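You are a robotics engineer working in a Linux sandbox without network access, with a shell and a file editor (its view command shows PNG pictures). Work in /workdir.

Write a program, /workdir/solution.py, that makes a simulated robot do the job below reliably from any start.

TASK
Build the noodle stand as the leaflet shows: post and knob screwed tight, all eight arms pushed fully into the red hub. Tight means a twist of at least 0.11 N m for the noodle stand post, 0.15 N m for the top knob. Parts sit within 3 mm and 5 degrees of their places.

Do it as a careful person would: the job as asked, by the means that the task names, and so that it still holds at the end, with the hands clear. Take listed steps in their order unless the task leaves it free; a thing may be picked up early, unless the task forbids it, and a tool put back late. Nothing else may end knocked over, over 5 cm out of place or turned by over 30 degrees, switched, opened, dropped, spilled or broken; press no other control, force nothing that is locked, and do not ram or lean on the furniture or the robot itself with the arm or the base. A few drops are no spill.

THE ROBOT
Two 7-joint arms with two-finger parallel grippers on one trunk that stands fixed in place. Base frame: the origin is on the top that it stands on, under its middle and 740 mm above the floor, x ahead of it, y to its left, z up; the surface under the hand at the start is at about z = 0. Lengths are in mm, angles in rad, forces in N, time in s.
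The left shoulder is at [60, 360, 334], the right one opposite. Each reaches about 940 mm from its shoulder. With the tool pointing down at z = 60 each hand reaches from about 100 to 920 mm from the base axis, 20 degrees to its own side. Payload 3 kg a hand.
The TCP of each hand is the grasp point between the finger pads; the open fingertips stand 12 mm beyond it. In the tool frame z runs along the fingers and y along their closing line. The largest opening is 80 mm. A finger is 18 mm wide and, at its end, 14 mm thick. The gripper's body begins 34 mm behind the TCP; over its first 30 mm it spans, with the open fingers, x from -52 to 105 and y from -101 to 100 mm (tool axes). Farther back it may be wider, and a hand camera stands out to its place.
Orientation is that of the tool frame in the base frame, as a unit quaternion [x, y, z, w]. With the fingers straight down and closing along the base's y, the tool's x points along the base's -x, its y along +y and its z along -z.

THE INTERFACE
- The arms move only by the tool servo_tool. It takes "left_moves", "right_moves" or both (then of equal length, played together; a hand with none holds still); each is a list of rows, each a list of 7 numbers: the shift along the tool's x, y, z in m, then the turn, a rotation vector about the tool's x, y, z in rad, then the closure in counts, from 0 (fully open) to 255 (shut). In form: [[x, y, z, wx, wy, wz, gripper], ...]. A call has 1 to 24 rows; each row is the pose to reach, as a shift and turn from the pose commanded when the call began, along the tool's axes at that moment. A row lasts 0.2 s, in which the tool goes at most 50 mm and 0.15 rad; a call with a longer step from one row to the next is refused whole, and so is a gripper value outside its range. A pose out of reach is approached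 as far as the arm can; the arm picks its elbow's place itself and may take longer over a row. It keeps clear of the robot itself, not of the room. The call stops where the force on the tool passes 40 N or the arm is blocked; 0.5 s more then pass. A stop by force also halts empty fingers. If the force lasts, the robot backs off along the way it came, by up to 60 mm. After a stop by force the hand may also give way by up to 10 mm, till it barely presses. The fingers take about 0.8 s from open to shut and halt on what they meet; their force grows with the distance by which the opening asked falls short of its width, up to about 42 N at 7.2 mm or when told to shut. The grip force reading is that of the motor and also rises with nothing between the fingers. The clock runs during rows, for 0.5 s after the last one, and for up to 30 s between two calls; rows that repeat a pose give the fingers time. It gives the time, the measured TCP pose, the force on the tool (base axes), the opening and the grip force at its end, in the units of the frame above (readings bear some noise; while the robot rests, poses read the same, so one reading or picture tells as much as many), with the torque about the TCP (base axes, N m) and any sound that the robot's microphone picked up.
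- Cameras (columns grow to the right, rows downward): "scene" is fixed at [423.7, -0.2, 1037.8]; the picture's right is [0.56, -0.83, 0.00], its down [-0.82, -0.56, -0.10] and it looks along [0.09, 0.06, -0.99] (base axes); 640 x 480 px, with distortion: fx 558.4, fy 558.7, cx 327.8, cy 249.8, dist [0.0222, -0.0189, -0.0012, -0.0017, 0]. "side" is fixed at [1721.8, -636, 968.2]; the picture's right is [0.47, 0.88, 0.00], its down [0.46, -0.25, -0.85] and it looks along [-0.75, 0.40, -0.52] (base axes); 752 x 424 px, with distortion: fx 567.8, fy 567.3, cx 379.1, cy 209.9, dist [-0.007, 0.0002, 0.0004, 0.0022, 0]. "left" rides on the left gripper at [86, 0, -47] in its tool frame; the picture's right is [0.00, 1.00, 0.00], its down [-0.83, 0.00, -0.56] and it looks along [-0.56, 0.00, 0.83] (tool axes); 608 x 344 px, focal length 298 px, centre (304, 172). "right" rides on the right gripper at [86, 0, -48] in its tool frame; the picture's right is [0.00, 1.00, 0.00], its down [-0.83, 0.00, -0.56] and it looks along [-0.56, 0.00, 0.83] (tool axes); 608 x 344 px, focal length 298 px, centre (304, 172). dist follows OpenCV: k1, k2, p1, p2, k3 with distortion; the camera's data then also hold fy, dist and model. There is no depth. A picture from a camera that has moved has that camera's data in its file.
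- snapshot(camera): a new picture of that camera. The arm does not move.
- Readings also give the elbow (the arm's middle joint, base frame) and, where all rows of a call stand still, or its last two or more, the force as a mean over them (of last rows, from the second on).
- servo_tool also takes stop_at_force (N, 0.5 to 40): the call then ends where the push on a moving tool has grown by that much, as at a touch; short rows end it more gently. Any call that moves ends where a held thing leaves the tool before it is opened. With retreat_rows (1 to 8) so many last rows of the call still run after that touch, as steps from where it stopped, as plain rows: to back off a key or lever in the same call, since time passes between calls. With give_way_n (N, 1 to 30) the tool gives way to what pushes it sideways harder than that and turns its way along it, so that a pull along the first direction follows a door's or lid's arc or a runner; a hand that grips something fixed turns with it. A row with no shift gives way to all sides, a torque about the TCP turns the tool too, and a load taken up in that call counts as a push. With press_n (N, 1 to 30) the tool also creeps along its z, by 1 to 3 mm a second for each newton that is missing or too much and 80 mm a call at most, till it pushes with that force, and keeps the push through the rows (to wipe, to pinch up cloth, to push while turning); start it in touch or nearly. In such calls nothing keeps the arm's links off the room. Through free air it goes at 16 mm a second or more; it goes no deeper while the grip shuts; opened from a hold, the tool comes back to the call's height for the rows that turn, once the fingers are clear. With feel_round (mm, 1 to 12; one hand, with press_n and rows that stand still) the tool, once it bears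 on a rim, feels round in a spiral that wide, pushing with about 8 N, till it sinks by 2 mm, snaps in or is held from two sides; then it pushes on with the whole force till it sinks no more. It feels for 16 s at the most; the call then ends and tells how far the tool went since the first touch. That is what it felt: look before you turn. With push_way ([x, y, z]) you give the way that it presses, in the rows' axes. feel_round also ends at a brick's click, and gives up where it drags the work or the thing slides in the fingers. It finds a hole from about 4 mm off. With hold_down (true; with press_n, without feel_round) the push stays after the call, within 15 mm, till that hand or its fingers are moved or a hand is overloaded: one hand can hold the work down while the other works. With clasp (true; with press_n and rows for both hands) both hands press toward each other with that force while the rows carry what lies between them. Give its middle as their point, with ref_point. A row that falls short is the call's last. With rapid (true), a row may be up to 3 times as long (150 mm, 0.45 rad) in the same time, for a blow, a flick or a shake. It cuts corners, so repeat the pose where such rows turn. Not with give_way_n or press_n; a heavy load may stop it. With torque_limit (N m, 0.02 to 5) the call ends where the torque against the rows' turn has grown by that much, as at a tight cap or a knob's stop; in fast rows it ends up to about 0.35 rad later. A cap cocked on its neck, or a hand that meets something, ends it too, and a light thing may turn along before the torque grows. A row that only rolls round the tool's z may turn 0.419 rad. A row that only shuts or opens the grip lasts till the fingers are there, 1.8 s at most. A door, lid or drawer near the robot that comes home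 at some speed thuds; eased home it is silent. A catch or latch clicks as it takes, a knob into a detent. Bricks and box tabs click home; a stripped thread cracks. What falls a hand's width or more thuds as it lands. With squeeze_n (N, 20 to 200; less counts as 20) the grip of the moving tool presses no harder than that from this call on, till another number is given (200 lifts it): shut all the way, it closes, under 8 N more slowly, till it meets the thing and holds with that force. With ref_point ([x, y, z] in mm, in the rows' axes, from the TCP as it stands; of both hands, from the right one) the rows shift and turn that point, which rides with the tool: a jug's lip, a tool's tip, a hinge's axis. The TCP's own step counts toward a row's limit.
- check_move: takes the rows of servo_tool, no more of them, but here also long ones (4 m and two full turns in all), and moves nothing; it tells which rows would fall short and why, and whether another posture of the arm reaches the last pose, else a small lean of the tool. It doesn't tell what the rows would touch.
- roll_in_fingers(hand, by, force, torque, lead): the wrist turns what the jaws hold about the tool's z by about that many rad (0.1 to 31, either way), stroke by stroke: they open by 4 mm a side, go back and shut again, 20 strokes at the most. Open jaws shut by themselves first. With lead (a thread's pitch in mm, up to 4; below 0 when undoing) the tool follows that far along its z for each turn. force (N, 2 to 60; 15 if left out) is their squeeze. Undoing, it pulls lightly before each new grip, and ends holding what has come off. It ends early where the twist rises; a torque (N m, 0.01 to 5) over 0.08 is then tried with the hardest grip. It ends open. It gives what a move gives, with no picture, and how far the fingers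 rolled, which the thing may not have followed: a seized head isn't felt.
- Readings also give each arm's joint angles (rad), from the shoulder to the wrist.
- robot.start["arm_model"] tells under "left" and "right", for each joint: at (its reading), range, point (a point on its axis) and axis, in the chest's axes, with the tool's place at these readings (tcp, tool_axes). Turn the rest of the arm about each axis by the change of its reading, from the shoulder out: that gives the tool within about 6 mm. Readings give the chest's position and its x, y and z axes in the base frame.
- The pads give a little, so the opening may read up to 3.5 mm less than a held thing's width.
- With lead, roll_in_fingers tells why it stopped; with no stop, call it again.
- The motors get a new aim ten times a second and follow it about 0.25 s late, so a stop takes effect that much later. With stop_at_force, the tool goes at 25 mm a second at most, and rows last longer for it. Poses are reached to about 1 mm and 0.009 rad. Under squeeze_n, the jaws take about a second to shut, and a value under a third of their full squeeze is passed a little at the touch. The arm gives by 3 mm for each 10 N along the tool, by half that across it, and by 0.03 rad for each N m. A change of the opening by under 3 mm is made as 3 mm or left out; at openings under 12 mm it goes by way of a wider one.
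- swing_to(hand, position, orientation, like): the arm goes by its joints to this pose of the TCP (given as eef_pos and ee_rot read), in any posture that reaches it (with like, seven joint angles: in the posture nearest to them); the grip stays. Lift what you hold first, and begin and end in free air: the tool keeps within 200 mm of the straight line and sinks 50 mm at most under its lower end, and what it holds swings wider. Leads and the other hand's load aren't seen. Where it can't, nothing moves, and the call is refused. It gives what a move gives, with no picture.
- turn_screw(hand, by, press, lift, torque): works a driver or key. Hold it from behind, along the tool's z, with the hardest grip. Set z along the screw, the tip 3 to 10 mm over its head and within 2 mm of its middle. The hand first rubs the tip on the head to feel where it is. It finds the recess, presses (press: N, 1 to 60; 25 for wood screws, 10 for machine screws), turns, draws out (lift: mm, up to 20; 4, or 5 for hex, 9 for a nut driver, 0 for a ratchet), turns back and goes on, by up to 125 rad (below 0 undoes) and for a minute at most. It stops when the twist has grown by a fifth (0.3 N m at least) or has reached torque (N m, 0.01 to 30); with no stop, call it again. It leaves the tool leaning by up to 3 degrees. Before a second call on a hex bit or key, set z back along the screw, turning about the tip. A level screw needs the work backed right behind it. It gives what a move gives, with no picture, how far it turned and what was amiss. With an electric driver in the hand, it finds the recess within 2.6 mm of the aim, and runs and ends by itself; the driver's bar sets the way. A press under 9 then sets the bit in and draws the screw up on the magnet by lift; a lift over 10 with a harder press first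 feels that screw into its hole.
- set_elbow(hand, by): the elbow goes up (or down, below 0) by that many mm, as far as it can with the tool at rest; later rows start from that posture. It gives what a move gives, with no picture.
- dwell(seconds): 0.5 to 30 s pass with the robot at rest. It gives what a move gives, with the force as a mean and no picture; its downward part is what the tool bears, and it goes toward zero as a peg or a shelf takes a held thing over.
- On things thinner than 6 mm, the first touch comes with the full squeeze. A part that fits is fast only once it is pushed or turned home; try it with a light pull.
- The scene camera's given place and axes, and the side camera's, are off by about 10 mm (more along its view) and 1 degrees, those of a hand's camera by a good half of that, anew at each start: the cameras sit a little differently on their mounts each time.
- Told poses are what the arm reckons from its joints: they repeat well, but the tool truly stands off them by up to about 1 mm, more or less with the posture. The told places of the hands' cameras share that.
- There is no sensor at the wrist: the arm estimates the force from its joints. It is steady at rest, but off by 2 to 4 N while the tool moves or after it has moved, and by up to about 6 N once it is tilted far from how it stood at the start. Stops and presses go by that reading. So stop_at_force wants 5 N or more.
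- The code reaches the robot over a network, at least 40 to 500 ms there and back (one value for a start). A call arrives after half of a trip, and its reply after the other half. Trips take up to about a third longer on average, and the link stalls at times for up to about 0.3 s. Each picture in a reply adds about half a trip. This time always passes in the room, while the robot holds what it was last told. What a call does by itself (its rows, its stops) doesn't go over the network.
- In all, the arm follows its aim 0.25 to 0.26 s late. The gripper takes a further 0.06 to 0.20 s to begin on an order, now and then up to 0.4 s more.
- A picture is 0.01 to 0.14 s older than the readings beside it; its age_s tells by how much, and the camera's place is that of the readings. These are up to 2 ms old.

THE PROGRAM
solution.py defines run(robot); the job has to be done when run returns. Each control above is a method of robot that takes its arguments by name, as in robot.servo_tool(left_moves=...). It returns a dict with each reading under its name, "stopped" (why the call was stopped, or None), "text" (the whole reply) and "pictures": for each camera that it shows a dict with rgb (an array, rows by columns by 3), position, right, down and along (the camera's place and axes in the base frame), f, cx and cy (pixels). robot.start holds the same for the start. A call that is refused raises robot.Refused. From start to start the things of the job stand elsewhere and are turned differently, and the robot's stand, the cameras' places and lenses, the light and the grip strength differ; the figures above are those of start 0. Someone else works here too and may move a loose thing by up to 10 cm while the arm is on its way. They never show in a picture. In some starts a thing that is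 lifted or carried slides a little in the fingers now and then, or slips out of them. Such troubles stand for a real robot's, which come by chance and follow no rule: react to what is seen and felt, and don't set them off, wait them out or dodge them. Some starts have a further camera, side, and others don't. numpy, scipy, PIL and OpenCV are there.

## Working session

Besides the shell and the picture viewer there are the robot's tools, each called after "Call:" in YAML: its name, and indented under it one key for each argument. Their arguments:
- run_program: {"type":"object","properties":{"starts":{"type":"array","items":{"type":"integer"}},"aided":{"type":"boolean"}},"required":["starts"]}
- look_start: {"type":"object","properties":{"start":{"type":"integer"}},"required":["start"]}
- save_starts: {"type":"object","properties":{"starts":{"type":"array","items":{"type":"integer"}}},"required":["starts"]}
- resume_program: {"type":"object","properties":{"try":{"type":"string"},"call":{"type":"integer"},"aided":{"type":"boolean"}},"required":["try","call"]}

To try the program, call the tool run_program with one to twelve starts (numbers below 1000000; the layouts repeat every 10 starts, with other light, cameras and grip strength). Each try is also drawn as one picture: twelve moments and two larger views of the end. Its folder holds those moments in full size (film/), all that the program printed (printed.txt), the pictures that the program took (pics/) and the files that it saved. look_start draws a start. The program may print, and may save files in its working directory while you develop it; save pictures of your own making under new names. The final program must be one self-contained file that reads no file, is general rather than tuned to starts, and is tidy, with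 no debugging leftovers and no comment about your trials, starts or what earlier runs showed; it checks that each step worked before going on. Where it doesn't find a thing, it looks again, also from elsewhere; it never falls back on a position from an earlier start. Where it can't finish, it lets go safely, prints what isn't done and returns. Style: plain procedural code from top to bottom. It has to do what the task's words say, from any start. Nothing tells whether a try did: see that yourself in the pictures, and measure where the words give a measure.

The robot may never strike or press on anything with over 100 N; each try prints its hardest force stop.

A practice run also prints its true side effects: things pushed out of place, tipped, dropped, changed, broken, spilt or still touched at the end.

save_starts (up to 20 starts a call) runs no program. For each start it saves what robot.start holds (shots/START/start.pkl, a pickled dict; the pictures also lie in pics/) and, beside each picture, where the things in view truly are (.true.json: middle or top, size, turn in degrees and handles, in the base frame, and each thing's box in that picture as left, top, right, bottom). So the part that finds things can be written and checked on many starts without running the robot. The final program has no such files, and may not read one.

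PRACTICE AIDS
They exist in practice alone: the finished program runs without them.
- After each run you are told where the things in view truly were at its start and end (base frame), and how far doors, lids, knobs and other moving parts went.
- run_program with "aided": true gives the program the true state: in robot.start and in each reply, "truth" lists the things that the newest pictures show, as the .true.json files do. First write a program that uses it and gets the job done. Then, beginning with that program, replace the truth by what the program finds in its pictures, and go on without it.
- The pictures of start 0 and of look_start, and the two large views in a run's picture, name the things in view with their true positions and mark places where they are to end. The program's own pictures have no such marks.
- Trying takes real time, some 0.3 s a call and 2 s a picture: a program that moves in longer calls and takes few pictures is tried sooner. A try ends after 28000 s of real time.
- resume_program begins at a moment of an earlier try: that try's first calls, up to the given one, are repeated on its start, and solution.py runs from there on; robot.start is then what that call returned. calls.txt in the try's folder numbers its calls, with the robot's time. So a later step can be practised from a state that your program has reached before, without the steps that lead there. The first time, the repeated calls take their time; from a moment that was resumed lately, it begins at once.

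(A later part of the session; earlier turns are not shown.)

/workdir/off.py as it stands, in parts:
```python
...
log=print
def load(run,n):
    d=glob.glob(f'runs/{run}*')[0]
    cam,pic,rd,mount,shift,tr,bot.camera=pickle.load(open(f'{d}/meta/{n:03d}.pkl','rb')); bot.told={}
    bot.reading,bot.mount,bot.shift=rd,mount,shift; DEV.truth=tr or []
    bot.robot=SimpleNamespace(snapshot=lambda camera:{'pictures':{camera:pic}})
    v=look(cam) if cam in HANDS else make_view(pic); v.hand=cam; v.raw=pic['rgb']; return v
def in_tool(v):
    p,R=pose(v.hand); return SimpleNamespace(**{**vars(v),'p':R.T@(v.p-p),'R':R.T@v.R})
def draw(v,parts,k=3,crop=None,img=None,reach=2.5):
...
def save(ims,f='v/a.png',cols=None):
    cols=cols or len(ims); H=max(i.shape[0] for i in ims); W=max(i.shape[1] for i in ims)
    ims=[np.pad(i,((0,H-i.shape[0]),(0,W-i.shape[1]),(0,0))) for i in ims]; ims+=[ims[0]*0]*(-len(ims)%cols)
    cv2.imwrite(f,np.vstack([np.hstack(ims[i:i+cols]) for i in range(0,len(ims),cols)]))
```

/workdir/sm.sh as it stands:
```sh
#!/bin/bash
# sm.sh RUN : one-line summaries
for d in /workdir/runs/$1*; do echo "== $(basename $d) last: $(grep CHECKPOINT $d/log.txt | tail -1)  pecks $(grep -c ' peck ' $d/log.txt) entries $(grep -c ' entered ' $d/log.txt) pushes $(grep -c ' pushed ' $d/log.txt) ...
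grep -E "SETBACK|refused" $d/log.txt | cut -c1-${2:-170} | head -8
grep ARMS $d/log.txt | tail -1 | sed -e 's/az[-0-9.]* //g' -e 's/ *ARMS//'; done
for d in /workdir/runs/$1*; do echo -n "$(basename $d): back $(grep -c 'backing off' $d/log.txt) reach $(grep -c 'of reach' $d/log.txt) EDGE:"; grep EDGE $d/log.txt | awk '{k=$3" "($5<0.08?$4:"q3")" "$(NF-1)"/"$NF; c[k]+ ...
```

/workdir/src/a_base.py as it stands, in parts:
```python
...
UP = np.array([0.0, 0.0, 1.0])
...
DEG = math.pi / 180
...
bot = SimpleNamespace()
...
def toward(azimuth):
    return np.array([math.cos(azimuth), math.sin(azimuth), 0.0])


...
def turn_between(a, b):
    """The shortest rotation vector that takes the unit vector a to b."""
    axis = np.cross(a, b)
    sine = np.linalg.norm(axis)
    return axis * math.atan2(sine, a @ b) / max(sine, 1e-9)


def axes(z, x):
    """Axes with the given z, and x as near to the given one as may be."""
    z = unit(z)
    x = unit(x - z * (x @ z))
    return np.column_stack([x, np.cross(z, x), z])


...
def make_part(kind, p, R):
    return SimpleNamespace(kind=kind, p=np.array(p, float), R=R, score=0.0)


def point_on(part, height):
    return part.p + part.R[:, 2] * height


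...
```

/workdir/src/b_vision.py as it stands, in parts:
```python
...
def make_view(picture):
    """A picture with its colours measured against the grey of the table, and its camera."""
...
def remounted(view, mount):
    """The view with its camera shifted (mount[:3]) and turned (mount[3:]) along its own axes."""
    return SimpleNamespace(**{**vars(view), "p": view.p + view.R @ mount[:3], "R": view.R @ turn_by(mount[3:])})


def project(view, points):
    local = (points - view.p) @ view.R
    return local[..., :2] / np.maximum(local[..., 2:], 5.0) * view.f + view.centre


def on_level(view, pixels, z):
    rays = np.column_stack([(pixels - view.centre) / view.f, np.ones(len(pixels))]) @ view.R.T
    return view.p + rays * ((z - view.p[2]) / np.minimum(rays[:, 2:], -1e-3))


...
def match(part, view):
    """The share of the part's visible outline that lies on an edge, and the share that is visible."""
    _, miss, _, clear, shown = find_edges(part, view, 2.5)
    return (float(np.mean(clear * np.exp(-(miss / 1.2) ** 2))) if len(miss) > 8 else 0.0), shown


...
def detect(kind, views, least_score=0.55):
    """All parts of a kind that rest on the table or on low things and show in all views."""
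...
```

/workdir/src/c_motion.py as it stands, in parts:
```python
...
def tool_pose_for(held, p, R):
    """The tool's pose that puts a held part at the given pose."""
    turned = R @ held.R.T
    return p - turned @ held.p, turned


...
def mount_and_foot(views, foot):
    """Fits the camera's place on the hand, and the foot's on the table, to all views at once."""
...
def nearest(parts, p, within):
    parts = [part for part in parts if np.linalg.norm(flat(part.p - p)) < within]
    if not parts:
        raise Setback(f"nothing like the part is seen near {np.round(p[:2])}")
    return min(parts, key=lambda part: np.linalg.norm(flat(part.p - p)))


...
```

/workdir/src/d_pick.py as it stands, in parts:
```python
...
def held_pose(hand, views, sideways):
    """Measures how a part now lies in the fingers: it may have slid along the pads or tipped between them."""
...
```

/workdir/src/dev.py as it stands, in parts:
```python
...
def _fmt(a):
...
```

```bash
cd /workdir && cp final_v2.py solution.py; ./sm.sh 063 | cut -c1-250
```

```text
== 063_start4073 last: @802 CHECKPOINT 13  pecks 3 entries 8 pushes 8 butts 0
@135 SETBACK mount_hub the left hand was stopped: stopped in row 1 (left hand): the held thing left the tool; the commanded pose is now the measured one
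@158 SETBACK mount_hub the hub is no longer where it was
 hub [ 475. -119.  199.] 121.0 0 | r94.6 z196 t92; r95.6 z196 t92; r95.6 z196 t92; r95.6 z196 t92; r95.2 z196 t92; r95.2 z196 t92; r96.0 z196 t92; r96.0 z196 t92
== 063_start9078 last: @763 CHECKPOINT 13  pecks 3 entries 8 pushes 8 butts 0
 hub [ 572. -129.  199.] 11.0 0 | r95.5 z196 t92; r95.7 z196 t92; r95.5 z196 t92; r94.5 z196 t92; r94.3 z196 t92; r95.7 z196 t92; r95.7 z196 t92; r95.1 z196 t92
063_start4073: back 0 reach 0 EDGE: left j7 slide_in/hold_stand x2; right q3 hold_stand/swing x4; left q3 screw_home/roll x6; left j7 hold_stand/grip x1; left q3 screw_on/screw_home x6; left q3 let_go/grip x6; left j7 leave_stand/grip x1;
063_start9078: back 0 reach 0 EDGE:
```

```bash
cd /workdir && awk '/^   (12[89]|13[0-9]|15[0-9]) /||/^@(12[89]|13[0-9]|1[456][0-9]) /' runs/063_start4073/log.txt | grep -v snap | sed -e 's/ T\[[^]]*\]//' -e 's/ q[-0-9.,]*//' | cut -c1-210; ls runs/062_start4073/pics | sed -n '14,75p' | tr '\n' ' '
```

```text
@128 take 45 <hub [427.7, 86.0, 22.9] yaw45.1 s0.85>
   129 193.6 l1 [427.2, 86.7, 48.9] F[-2.1, -1.6, 0.2] w75.8  | 
   130 195.7 l8 [428.0, 85.8, 25.8] F[-0.2, -2.2, -0.5] w75.8 {'stop_at_force': 7} | 
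   131 196.5 l1 [427.8, 85.9, 25.7] F[-0.2, -2.1, -0.5] w75.8  | 
   132 198.1 l1 [428.1, 85.8, 25.8] F[0.6, 0.0, -1.2] w57.7  | 
   133 199.1 l1 [427.7, 86.2, 69.1] F[-1.7, -0.7, -0.5] w58.1  | 
@134 held <hub [-0.4, 0.0, 3.4] z[-0.004, -0.002, -1.0] s0.00> -> <hub [-1.6, -0.5, 6.2] z[-0.06, -0.002, -0.998] s0.52> TRUE [-0.5  0.3 47.7] t1
   135 199.8 l5 [427.2, 86.7, 85.7] F[-1.1, -1.0, 0.1] w7.6  | stopped in row 1 (left hand): the held thing left the tool; the commanded pose is now the measured one
@135 SETBACK mount_hub the left hand was stopped: stopped in row 1 (left hand): the held thing left the tool; the commanded pose is now the measured one
   136 201.0 l1 [427.4, 86.7, 85.6] F[-1.0, -1.6, 0.0] w30.0  | 
   137 201.7 l1 [427.3, 87.2, 125.3] F[0.7, -1.7, -1.7] w30.0  | 
   138 202.7 r1 [428.3, -559.7, 319.8] F[0.8, -1.4, 1.1] w74.0  | 
   139 204.3 l5 [427.0, 86.9, 319.7] F[0.5, -0.6, -1.8] w30.0  | 
@142 stand <stand [477.7, -119.2, -0.1] z[-0.0, -0.0, 1.0] s0.87>
   150 220.4 l9 [502.8, 160.6, 279.0] F[-1.6, -1.7, 0.0] w44.0  | 
@151 seek [428.78  82.97  24.  ] [<hub [429.8, 86.3, 20.7] yaw-1.8 s0.94>]
   152 221.9 l1 [502.8, 160.3, 319.9] F[-1.4, -0.8, -1.1] w76.0  | 
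   153 223.5 l0 [429.7, 86.8, 318.9] F[0.6, -2.4, -1.6] w76.0 swing_to | 
   154 225.0 l4 [430.5, 86.2, 144.1] F[-0.7, -0.5, -1.3] w76.0  | 
   155 225.8 l1 [430.4, 86.3, 144.1] F[-0.4, -0.5, -1.1] w76.0  | 
@156 take 120 <hub [430.1, 86.7, 22.2] yaw-1.3 s0.85>
   157 226.8 l2 [430.9, 87.0, 69.6] F[-1.0, -0.7, 1.3] w76.0  | 
@158 take 45 <hub [430.3, 86.7, 22.5] yaw-1.4 s0.01>
@158 SETBACK mount_hub the hub is no longer where it was
   159 228.2 l1 [430.6, 87.0, 69.2] F[-1.4, -0.8, 1.1] w80.0  | 
@165 stand <stand [477.9, -119.0, -0.1] z[-0.0, -0.0, 1.0] s0.88>
011_left.png 013_left.json 013_left.png 016_left.json 016_left.png 018_left.json 018_left.png 020_left.json 020_left.png 027_right.json 027_right.png 029_right.json 029_right.png 032_right.json 032_right.png 034_right.json 034_right.png 037_right.json 037_right.png 039_right.json 039_right.png 043_scene.json 043_scene.png 046_right.json 046_right.png 049_right.json 049_right.png 055_right.json 055_right.png 057_right.json 057_right.png 064_right.json 064_right.png 068_right.json 068_right.png 073_left.json 073_left.png 084_left.json 084_left.png 085_left.json 085_left.png 087_left.json 087_left.png 139_left.json 139_left.png 141_left.json 141_left.png 145_left.json 145_left.png 147_left.json 147_left.png 152_left.json 152_left.png 154_left.json 154_left.png 161_left.json 161_left.png 171_left.json 171_left.png 175_scene.json 175_scene.png 178_left.json 
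```

View /workdir/runs/062_start4073/film.png

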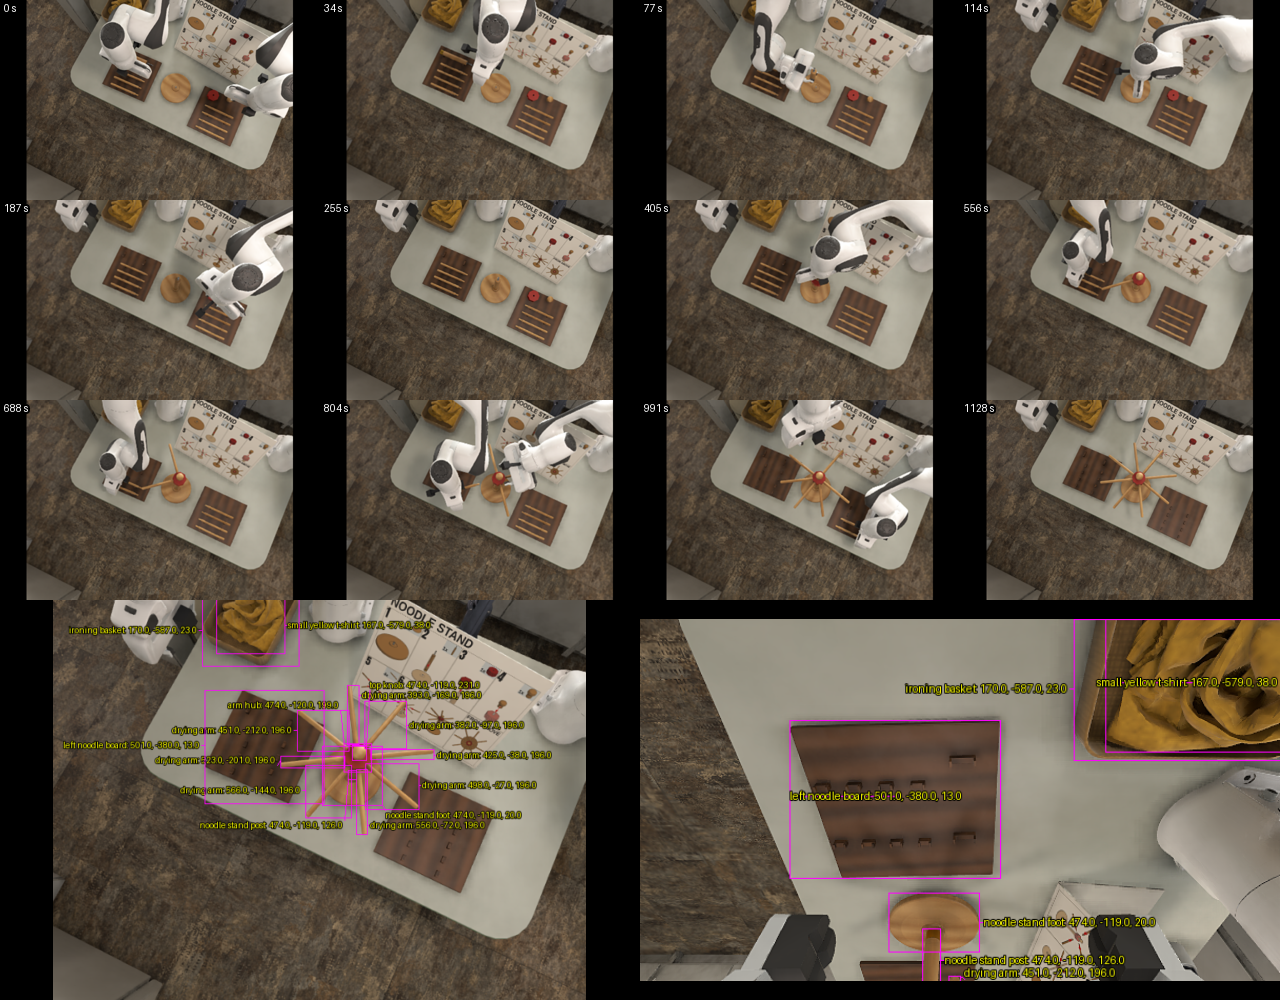

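```bash
cd /workdir && sed -n '145,215p' runs/062_start4073/calls.txt | awk '{printf "%s:%s:%s ", $1, $2, substr($4,1,2)} END{print ""}'; cd runs/062_start4073/pics; ls | grep png | sed -n '24,46p' | tr '\n' ' '; python3 - <<'E'
import glob,json,cv2,numpy as np
fs=[f for f in sorted(glob.glob('*.png')) if 150<=int(f[:3])<=215][:12]
ims=[]
for f in fs:
    im=cv2.resize(cv2.imread(f),(400,226)); j=json.load(open(f[:-3]+'json'))
    cv2.putText(im,f+' z%.0f'%j['position'][2],(3,14),0,0.5,(0,255,255),1); ims.append(im)
while len(ims)%3: ims.append(np.zeros_like(ims[0]))
cv2.imwrite('/workdir/v/a.png',np.vstack([np.hstack(ims[i:i+3]) for i in range(0,len(ims),3)]))
E
```

```text
145:216.6:se 146:219.4:sw 147:219.4:sn 148:223.0:sw 149:224.5:se 150:224.5:sn 151:226.9:se 152:227.0:sn 153:228.4:se 154:230.0:sw 155:231.3:se 156:232.1:se 157:232.2:sn 158:233.2:se 159:233.2:sn 160:234.1:se 161:236.2:se 162:237.0:se 163:238.6:se 164:239.4:se 165:239.5:sn 166:240.9:se 167:242.0:se 168:242.9:se 169:243.7:se 170:244.7:se 171:247.1:sw 172:250.4:sw 173:250.4:sn 174:251.5:se 175:252.2:se 176:255.2:sw 177:255.3:sn 178:258.6:sw 179:260.2:se 180:260.2:sn 181:262.6:se 182:262.7:sn 183:264.1:se 184:265.6:sw 185:267.1:se 186:267.8:se 187:267.9:sn 188:268.9:se 189:268.9:sn 190:269.8:se 191:271.9:se 192:272.7:se 193:274.4:se 194:275.2:se 195:275.2:sn 196:276.8:se 197:279.9:sw 198:280.0:sn 199:280.1:sn 200:280.9:se 201:281.0:sn 202:281.8:se 203:284.8:se 204:285.9:se 205:287.7:se 206:289.1:se 207:290.2:se 208:292.7:sw 209:292.8:sn 210:295.8:sw 211:295.9:sn 212:300.2:sw 213:300.9:se 214:301.0:sn 215:303.4:se 
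068_right.png 073_left.png 084_left.png 085_left.png 087_left.png 139_left.png 141_left.png 145_left.png 147_left.png 152_left.png 154_left.png 161_left.png 171_left.png 175_scene.png 178_left.png 180_left.png 186_left.png 188_left.png 194_left.png 203_left.png 207_scene.png 210_left.png 212_left.png 
```

View /workdir/v/a.png

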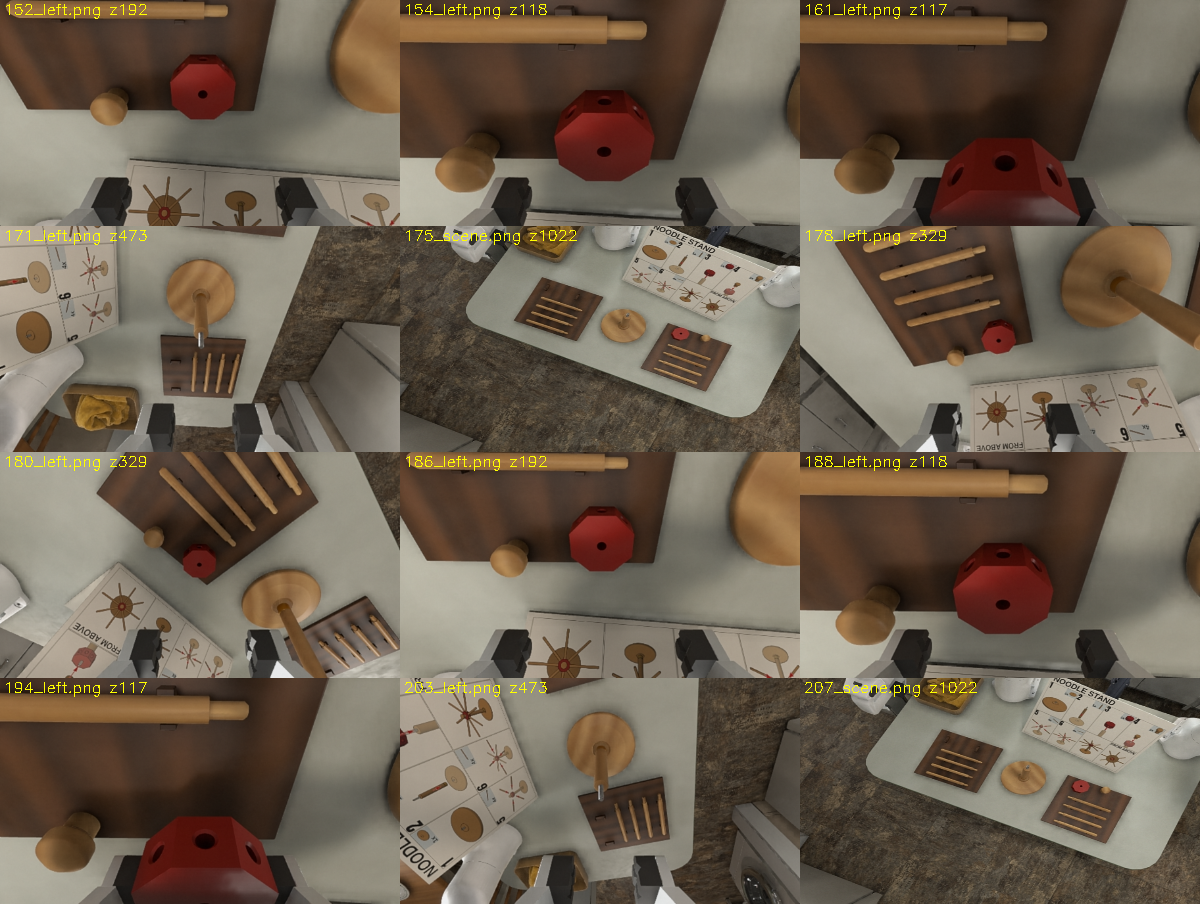

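```bash
cd /workdir && cat off.py | head -40; grep -E "calibrate|survey" runs/063_start9078/log.txt | cut -c1-200; cd runs/062_start9078/pics; ls | grep png | head -150 | tr '\n' ' ' | sed 's/.png//g;s/_left/L/g;s/_right/R/g'
```

```text
"""offline helpers: from off import *"""
import glob,pickle,os,sys
os.chdir('/workdir')
for f in sorted(glob.glob('/workdir/src/[a-z]_*.py')): exec(open(f).read())
_cwd=os.getcwd(); os.makedirs('/tmp/offl',exist_ok=True); os.chdir('/tmp/offl'); exec(open('/workdir/src/dev.py').read()); os.chdir(_cwd)
log=print
def load(run,n):
    d=glob.glob(f'runs/{run}*')[0]
    cam,pic,rd,mount,shift,tr,bot.camera=pickle.load(open(f'{d}/meta/{n:03d}.pkl','rb')); bot.told={}
    bot.reading,bot.mount,bot.shift=rd,mount,shift; DEV.truth=tr or []
    bot.robot=SimpleNamespace(snapshot=lambda camera:{'pictures':{camera:pic}})
    v=look(cam) if cam in HANDS else make_view(pic); v.hand=cam; v.raw=pic['rgb']; return v
def in_tool(v):
    p,R=pose(v.hand); return SimpleNamespace(**{**vars(v),'p':R.T@(v.p-p),'R':R.T@v.R})
def draw(v,parts,k=3,crop=None,img=None,reach=2.5):
    im=cv2.resize(np.ascontiguousarray(v.raw[...,::-1]) if img is None else np.clip(img*3+60,0,255).astype(np.uint8)[...,None].repeat(3,2),None,fx=k,fy=k,interpolation=cv2.INTER_CUBIC)
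    for part in parts:
        pts,miss,sl,clear,_=find_edges(part,v,reach)
        for q,m,c in zip(project(v,pts),miss,clear):
            col=(0,255,0) if abs(m)<.6 and c>.5 else (0,255,255) if c>.5 else (255,0,0)
            cv2.circle(im,tuple(np.round((q+.5)*k-.5).astype(int).tolist()),1,col,-1)
    for h in v.hidden: cv2.polylines(im,[np.round((h[1]+.5)*k).astype(np.int32)],True,(255,0,255),1)
    if crop: im=im[crop[1]*k:crop[3]*k,crop[0]*k:crop[2]*k]
    return im
def save(ims,f='v/a.png',cols=None):
    cols=cols or len(ims); H=max(i.shape[0] for i in ims); W=max(i.shape[1] for i in ims)
    ims=[np.pad(i,((0,H-i.shape[0]),(0,W-i.shape[1]),(0,0))) for i in ims]; ims+=[ims[0]*0]*(-len(ims)%cols)
    cv2.imwrite(f,np.vstack([np.hstack(ims[i:i+cols]) for i in range(0,len(ims),cols)]))
@17 calibrate left [ 1.3  -1.22 -3.21] [ 0.29 -0.18  0.28] <foot [572.5, -127.6, -0.0] z[0.0, 0.0, 1.0] s0.87>
@32 calibrate right [-0.57  1.49 -7.38] [ 0.04  0.5  -0.29] <foot [571.3, -127.6, 0.1] z[-0.0, -0.0, 1.0] s0.80>
@35 survey -1.268 <foot [572.5, -127.6, 0.0] z[0.0, 0.0, 1.0] s0.00> {'left': array([0.  , 0.  , 0.01]), 'right': array([ 1.15, -0.09, -0.12])} [-24.33   9.27   0.  ] [ 572.64 -127.63    0.  ]
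000L 000R 000_scene 000_side 005_scene 009L 011L 014L 016L 019L 021L 028_scene 031L 034L 036L 039L 041L 044L 050R 052R 055R 057R 060R 062R 066_scene 069R 081R 083R 089R 091R 098R 1004L 1006L 1010L 1017L 1019L 1023L 1025L 102R 1031L 1034R 1036R 1039R 1046R 1048R 1053R 1055R 1064R 1067R 106L 1074R 1080L 1082L 1087L 1089L 1095L 1098R 1100R 1103R 1110R 1112R 1118R 1120R 1128R 1131R 1137R 1142L 1144L 117L 118L 121L 170L 172L 176L 178L 183L 186L 192L 195L 196L 199L 207L 210L 213L 215L 221L 223L 229L 233L 234L 236L 240L 242L 246L 248L 253L 255L 259L 261L 265L 267L 272L 274L 278L 280L 284L 286L 291L 293L 297L 299L 303L 305L 310L 312L 316L 318L 322L 324L 328L 330L 335L 337L 341L 343L 347L 349L 354L 356L 365R 370L 371L 373L 377L 379L 383L 385L 389L 391L 396L 398L 402L 404L 408L 410L 414L 416L 421L 423L 427L 
```

```bash
cd /workdir && cat > c9.py <<'E'
from off import *
import json
D='runs/062_start9078/pics/'
def pic(n,cam):
    j=json.load(open(f'{D}{n:03d}_{cam}.json')); j['rgb']=cv2.imread(f'{D}{n:03d}_{cam}.png')[...,::-1].copy(); return j
print({k:v for k,v in pic(9,'left').items() if k!='rgb'})
for ns in ([9,11,14,16,19,21],[31,34,36,39,41,44]):
    views=[make_view(pic(n,'left')) for n in ns]
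    foot=nearest(detect('foot',views[:1],0.4),np.array([572,-128,0.]),200); print(_fmt(foot))
    foot=make_part("foot", on_level(views[0], project(views[0], foot.p[None]), 0)[0], foot.R)
    m,f=mount_and_foot(views,foot); print(m[:3],m[3:]/DEG,_fmt(f),[round(match(f,remounted(v,m))[0],2) for v in views])
ims=[]
for n in (229,233,234,236,240,242):
    ims.append(cv2.imread(f'{D}{n:03d}_left.png'))
save(ims,cols=2)
E
python3 c9.py
```

```text
{'position': [601.5, 5.0, 239.6], 'right': [0.9996, -0.0258, 0.0064], 'down': [-0.0253, -0.8472, 0.5308], 'along': [-0.0084, -0.5307, -0.8475], 'f': 297.5, 'cx': 304.0, 'cy': 172.0, 'age_s': 0.014}Traceback (most recent call last):
  File "/workdir/c9.py", line 9, in <module>
    foot=nearest(detect('foot',views[:1],0.4),np.array([572,-128,0.]),200); print(_fmt(foot))
                                                                                  ^^^^
NameError: name '_fmt' is not defined
```

View /workdir/v/a.png

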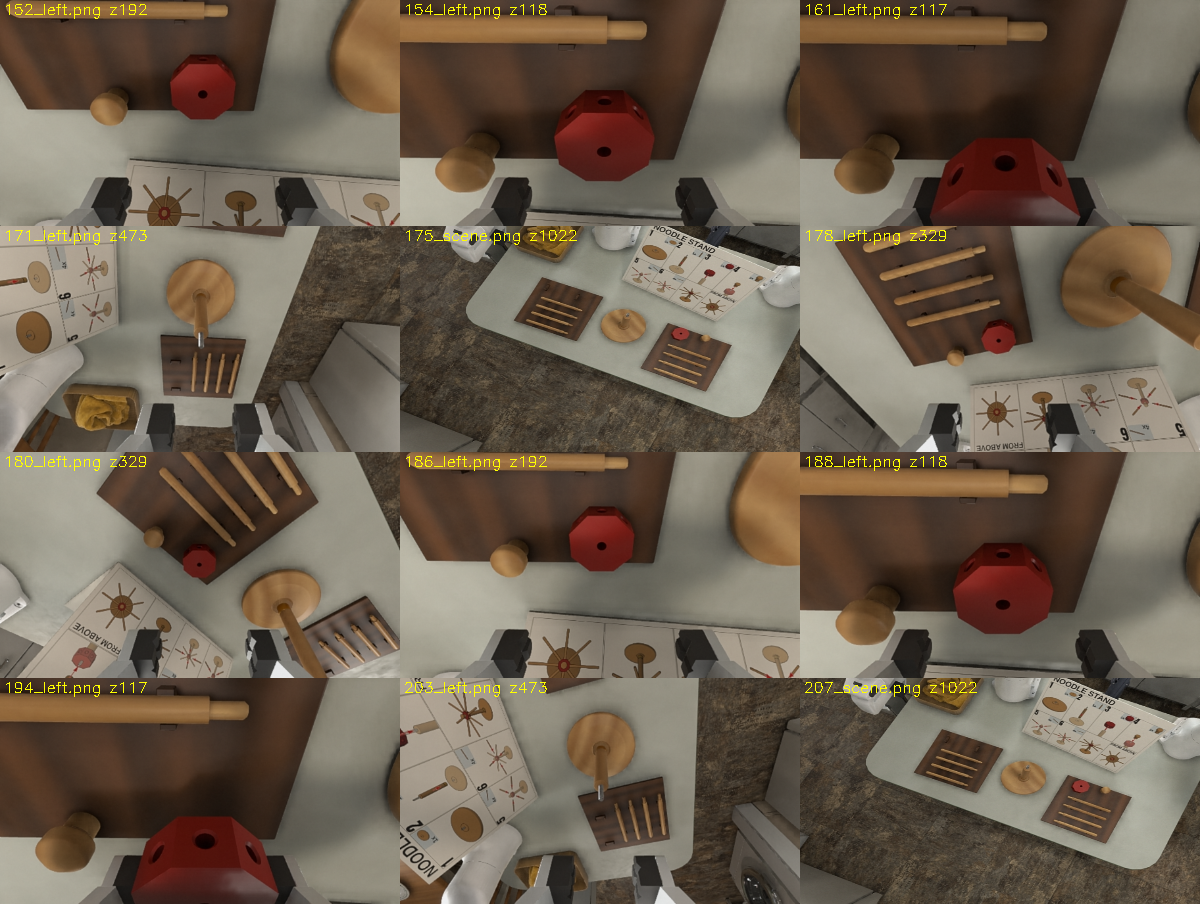

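```bash
cd /workdir && sed -i 's/^from off import \*/from off import *\nfrom off import _fmt/' c9.py && python3 c9.py
```

```text
{'position': [601.5, 5.0, 239.6], 'right': [0.9996, -0.0258, 0.0064], 'down': [-0.0253, -0.8472, 0.5308], 'along': [-0.0084, -0.5307, -0.8475], 'f': 297.5, 'cx': 304.0, 'cy': 172.0, 'age_s': 0.014}
<foot [571.7, -132.0, -1.6] z[0.0, 0.0, 1.0] s0.94>
[ 1.57 -1.59 -3.61] [ 0.21 -0.22  0.3 ] <foot [572.5, -127.5, 0.1] z[0.0, 0.0, 1.0] s0.01> [0.91, 0.95, 0.97, 0.91, 0.93, 0.01]
<foot [520.0, -145.7, -1.7] z[0.0, 0.0, 1.0] s0.94>
[ 1.49 -1.12 -3.67] [ 0.25 -0.21  0.33] <foot [520.6, -141.3, 0.4] z[0.0, 0.0, 1.0] s0.90> [0.91, 0.96, 0.93, 0.9, 0.91, 0.9]
```

View /workdir/v/a.png

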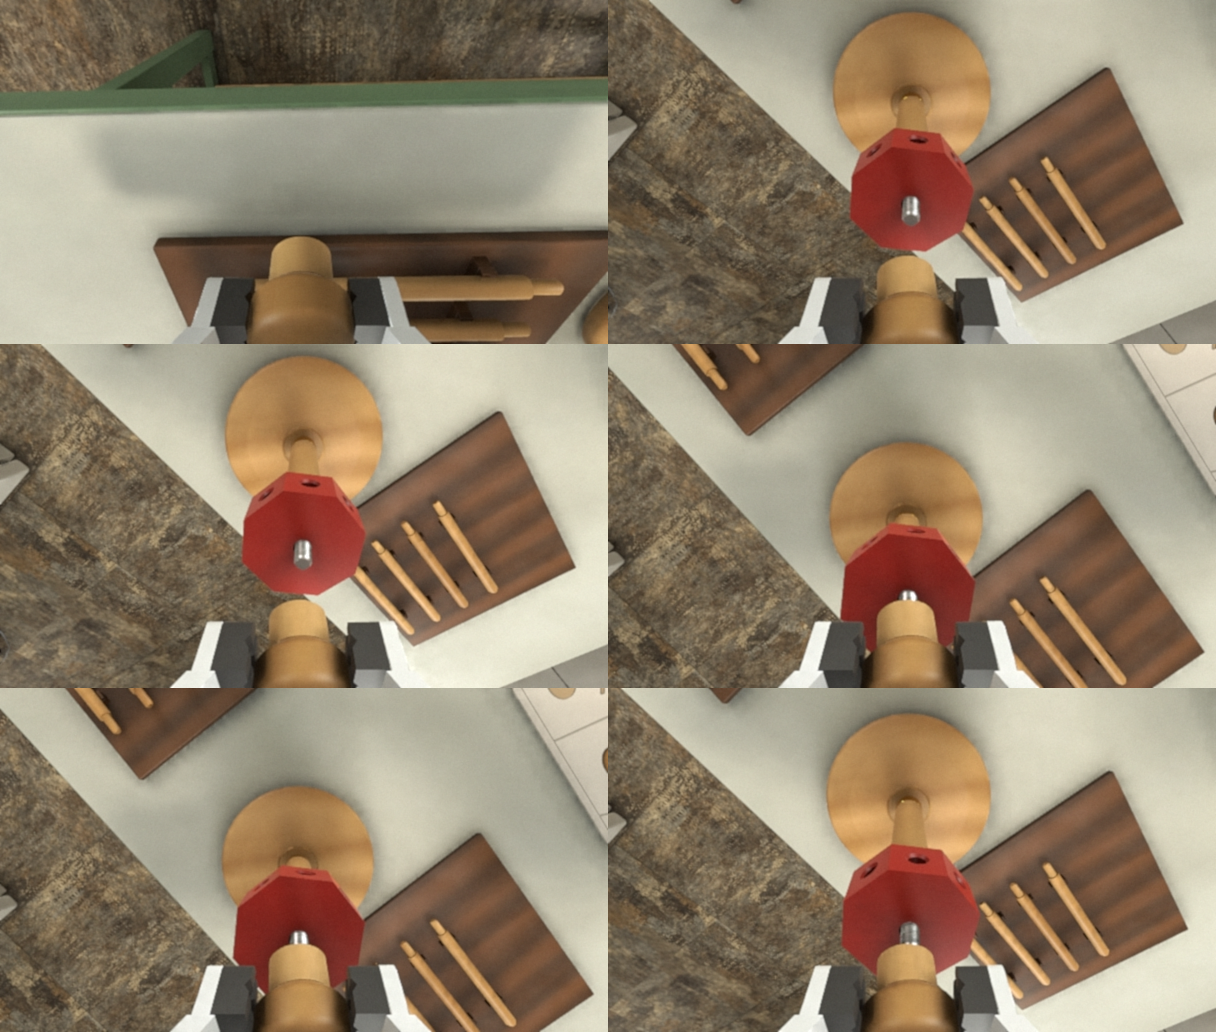

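```bash
cd /workdir && grep -E "held <knob|peck" runs/063_start9078/log.txt | cut -c1-170; cat > c10.py <<'E'
from off import *
from off import _fmt
import json
n=int([l for l in open('runs/063_start9078/log.txt') if 'held <knob' in l][1].split()[0][1:])
v0=load('063_start9078',n); ref=in_tool(v0)
D='runs/062_start9078/pics/'
def tv(n):
    j=json.load(open(f'{D}{n:03d}_left.json')); j['rgb']=cv2.imread(f'{D}{n:03d}_left.png')[...,::-1].copy()
    v=make_view(j); lean=turn_between(-UP,tool_pose_for(bot.camera['left'],v.p,v.R)[1][:,2])
    return SimpleNamespace(**{**vars(ref),'rgb':v.rgb,'wood':v.wood,'red':v.red,'raw':j['rgb']}),np.linalg.norm(lean)/DEG
bot.closure={'left':255}; bot.held={}
import off; off.dbg=lambda *a:None; off.in_truth=lambda h:''
g=make_part('knob',[0,0,7],axes(-UP,toward(0)))
bot.held['left']=g; ims=[]
p=held_pose('left',[ref],1); print('ref',_fmt(p)); ims.append(draw(ref,[p],3,(230,220,370,344)))
v,l=tv(229); p=held_pose('left',[v],1); print(229,round(l),_fmt(p)); ims.append(draw(v,[p],3,(230,220,370,344)))
bot.held['left']=p
for n in (234,240,246,253,259,265,272,278,284,347,371,377,383,389):
    v,l=tv(n); p=held_pose('left',[v],1); print(n,round(l),_fmt(p),np.round(point_on(p,-19),1))
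    if n in (234,240,246,371): ims.append(draw(v,[p],3,(230,220,370,344)))
save(ims,cols=3)
E
python3 c10.py
```

```text
@75 peck [0. 0. 0.] [ 0.29  0.72 29.15]
@143 peck [0. 0. 0.] [ -0.16  -0.2  199.78]
@169 held <knob [-0.1, -0.0, 6.8] z[-0.002, 0.0, -1.0] s0.00> -> <knob [0.6, -0.0, 5.7] z[0.067, -0.002, -0.998] s0.76> TRUE [-1.4  0.6  7.6] t0
@173 held <knob [0.6, -0.0, 5.7] z[0.067, -0.002, -0.998] s0.76> -> <knob [0.3, 0.1, 5.8] z[0.057, 0.003, -0.998] s0.93> TRUE [-0.6  0.4  7.6] t4
@177 peck [0. 0. 0.] [ -0.65  -1.39 221.67]
ref <knob [-0.3, 0.0, 6.3] z[0.048, 0.003, -0.999] s0.93>
229 0 <knob [0.8, -0.1, 5.9] z[0.111, 0.004, -0.994] s0.81>
234 7 <knob [-1.0, -0.6, 3.0] z[0.432, 0.018, -0.901] s0.62> [-9.2 -0.9 20.1]
240 25 <knob [-5.5, -0.8, 2.5] z[0.133, 0.012, -0.991] s0.68> [-8.1 -1.1 21.3]
246 8 <knob [-5.2, -0.9, 2.6] z[0.174, 0.015, -0.985] s0.70> [-8.5 -1.2 21.3]
253 10 <knob [-5.9, -1.0, 2.8] z[0.126, 0.012, -0.992] s0.73> [-8.3 -1.2 21.7]
259 7 <knob [-4.6, -0.8, 2.7] z[0.22, 0.014, -0.975] s0.68> [-8.8 -1.1 21.3]
265 13 <knob [-5.9, -1.0, 2.8] z[0.124, 0.01, -0.992] s0.75> [-8.2 -1.2 21.7]
272 7 <knob [-4.7, -0.8, 2.7] z[0.225, 0.014, -0.974] s0.70> [-8.9 -1.1 21.2]
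278 13 <knob [-5.7, -0.9, 2.5] z[0.142, 0.011, -0.99] s0.71> [-8.4 -1.1 21.3]
284 8 <knob [-5.6, -0.9, 2.9] z[0.169, 0.012, -0.986] s0.77> [-8.8 -1.1 21.6]
347 10 <knob [-5.9, -0.8, 2.6] z[0.18, 0.012, -0.984] s0.77> [-9.4 -1.  21.3]
371 10 <knob [-6.6, -1.0, 3.7] z[0.211, 0.008, -0.978] s0.72> [-10.6  -1.2  22.3]
377 11 <knob [-6.5, -0.8, 3.1] z[0.171, 0.01, -0.985] s0.77> [-9.7 -1.  21.8]
383 9 <knob [-6.2, -0.9, 3.0] z[0.163, 0.011, -0.987] s0.76> [-9.3 -1.1 21.7]
389 9 <knob [-6.5, -0.9, 3.2] z[0.162, 0.01, -0.987] s0.78> [-9.6 -1.1 21.9]
```

View /workdir/v/a.png

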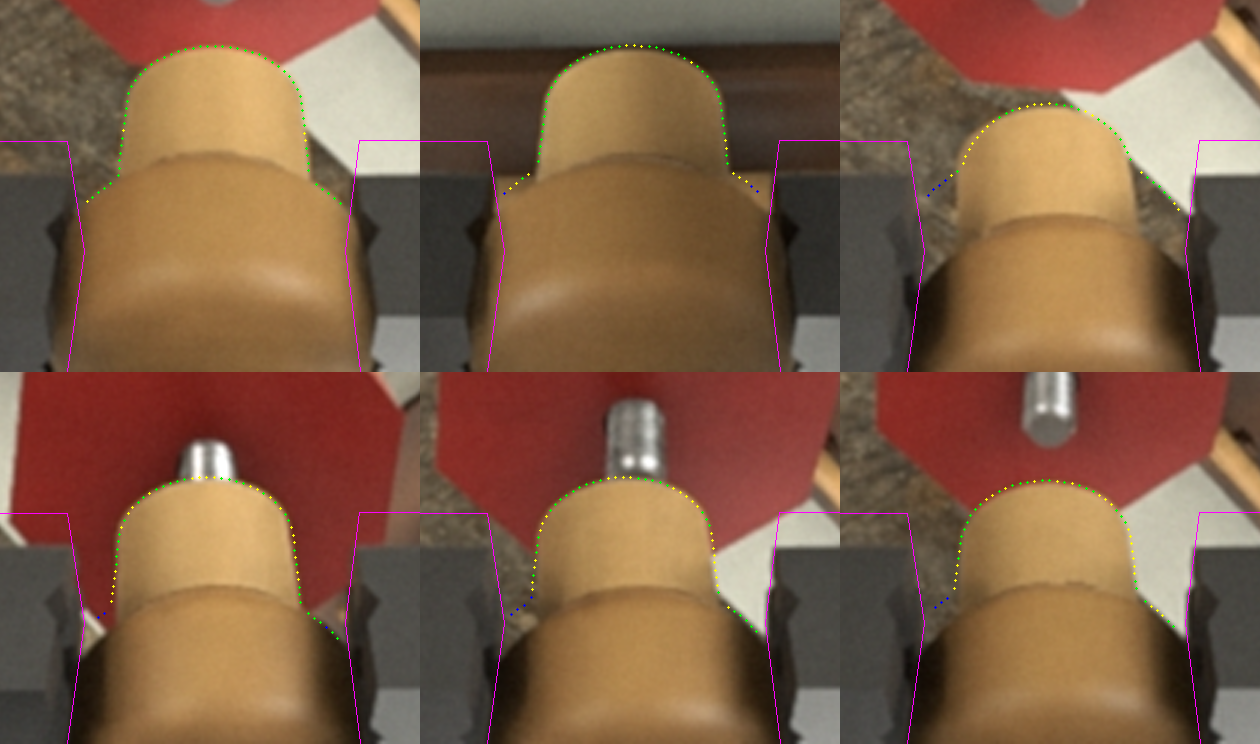

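```bash
cd /workdir && sed -n '205,240p' runs/062_start9078/calls.txt | awk '{printf "%s:%s ", $1, substr($4,1,2)} END{print ""}'; cat > solution.py <<'E'
import numpy as np
from scipy.spatial.transform import Rotation
def run(robot):
    r = robot.dwell(seconds=0.5)
    t = robot.snapshot(camera="left")["truth"]
    R = Rotation.from_quat(r["left_ee_rot"]).as_matrix()
    print(r["left_eef_pos"], np.round(R[:, 2], 3), r["left_gripper_width"])
    for x in t:
        if "knob" in x["name"] or "hub" in x["name"]:
            print(x["name"], np.round(R.T @ (np.array(x["centre"]) - r["left_eef_pos"]), 1), x["centre"], x["tilt"], x["yaw"])
E
```

```text
205:se 206:sn 207:se 208:sn 209:se 210:se 211:se 212:sn 213:se 214:sn 215:se 216:se 217:se 218:sn 219:se 220:sn 221:se 222:se 223:se 224:sn 225:se 226:sn 227:se 228:se 229:se 230:sn 231:se 232:sn 233:se 234:se 235:se 236:sn 237:se 238:sn 239:se 240:se 
```

```bash
cd /workdir && cat solution.py | head -50 && ls && wc -l src/* final_v2.py
```

```text
import numpy as np
from scipy.spatial.transform import Rotation
def run(robot):
    r = robot.dwell(seconds=0.5)
    t = robot.snapshot(camera="left")["truth"]
    R = Rotation.from_quat(r["left_ee_rot"]).as_matrix()
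    print(r["left_eef_pos"], np.round(R[:, 2], 3), r["left_gripper_width"])
    for x in t:
        if "knob" in x["name"] or "hub" in x["name"]:
            print(x["name"], np.round(R.T @ (np.array(x["centre"]) - r["left_eef_pos"]), 1), x["centre"], x["tilt"], x["yaw"])
__pycache__
build.py
c1.py
c10.py
c9.py
ctx.sh
edit.py
exp
final_v1.py
final_v2.py
forces.py
ik.py
lg.sh
lib0.py
lib1.py
m1.py
m2.py
m3.py
m4.py
mont.py
off.py
pics
res.sh
runs
shots
sm.sh
solution.py
src
src_bak1
src_bak2
src_bak3
src_bak4
src_bak5
start0
t1.py
t10.py
t11.py
t12.py
t13.py
t14.py
t15.py
t16.py
t2.py
t3.py
t4.py
t5.py
t6.py
t7.py
t8.py
t9.py
tab.py
tw.sh
v
vis0.py
x4.npy
   113 src/a_base.py
   244 src/b_vision.py
   256 src/c_motion.py
   322 src/d_pick.py
   129 src/dev.py
   246 src/e_post.py
   262 src/f_arms.py
    93 src/g_main.py
  1510 final_v2.py
  3175 total
```

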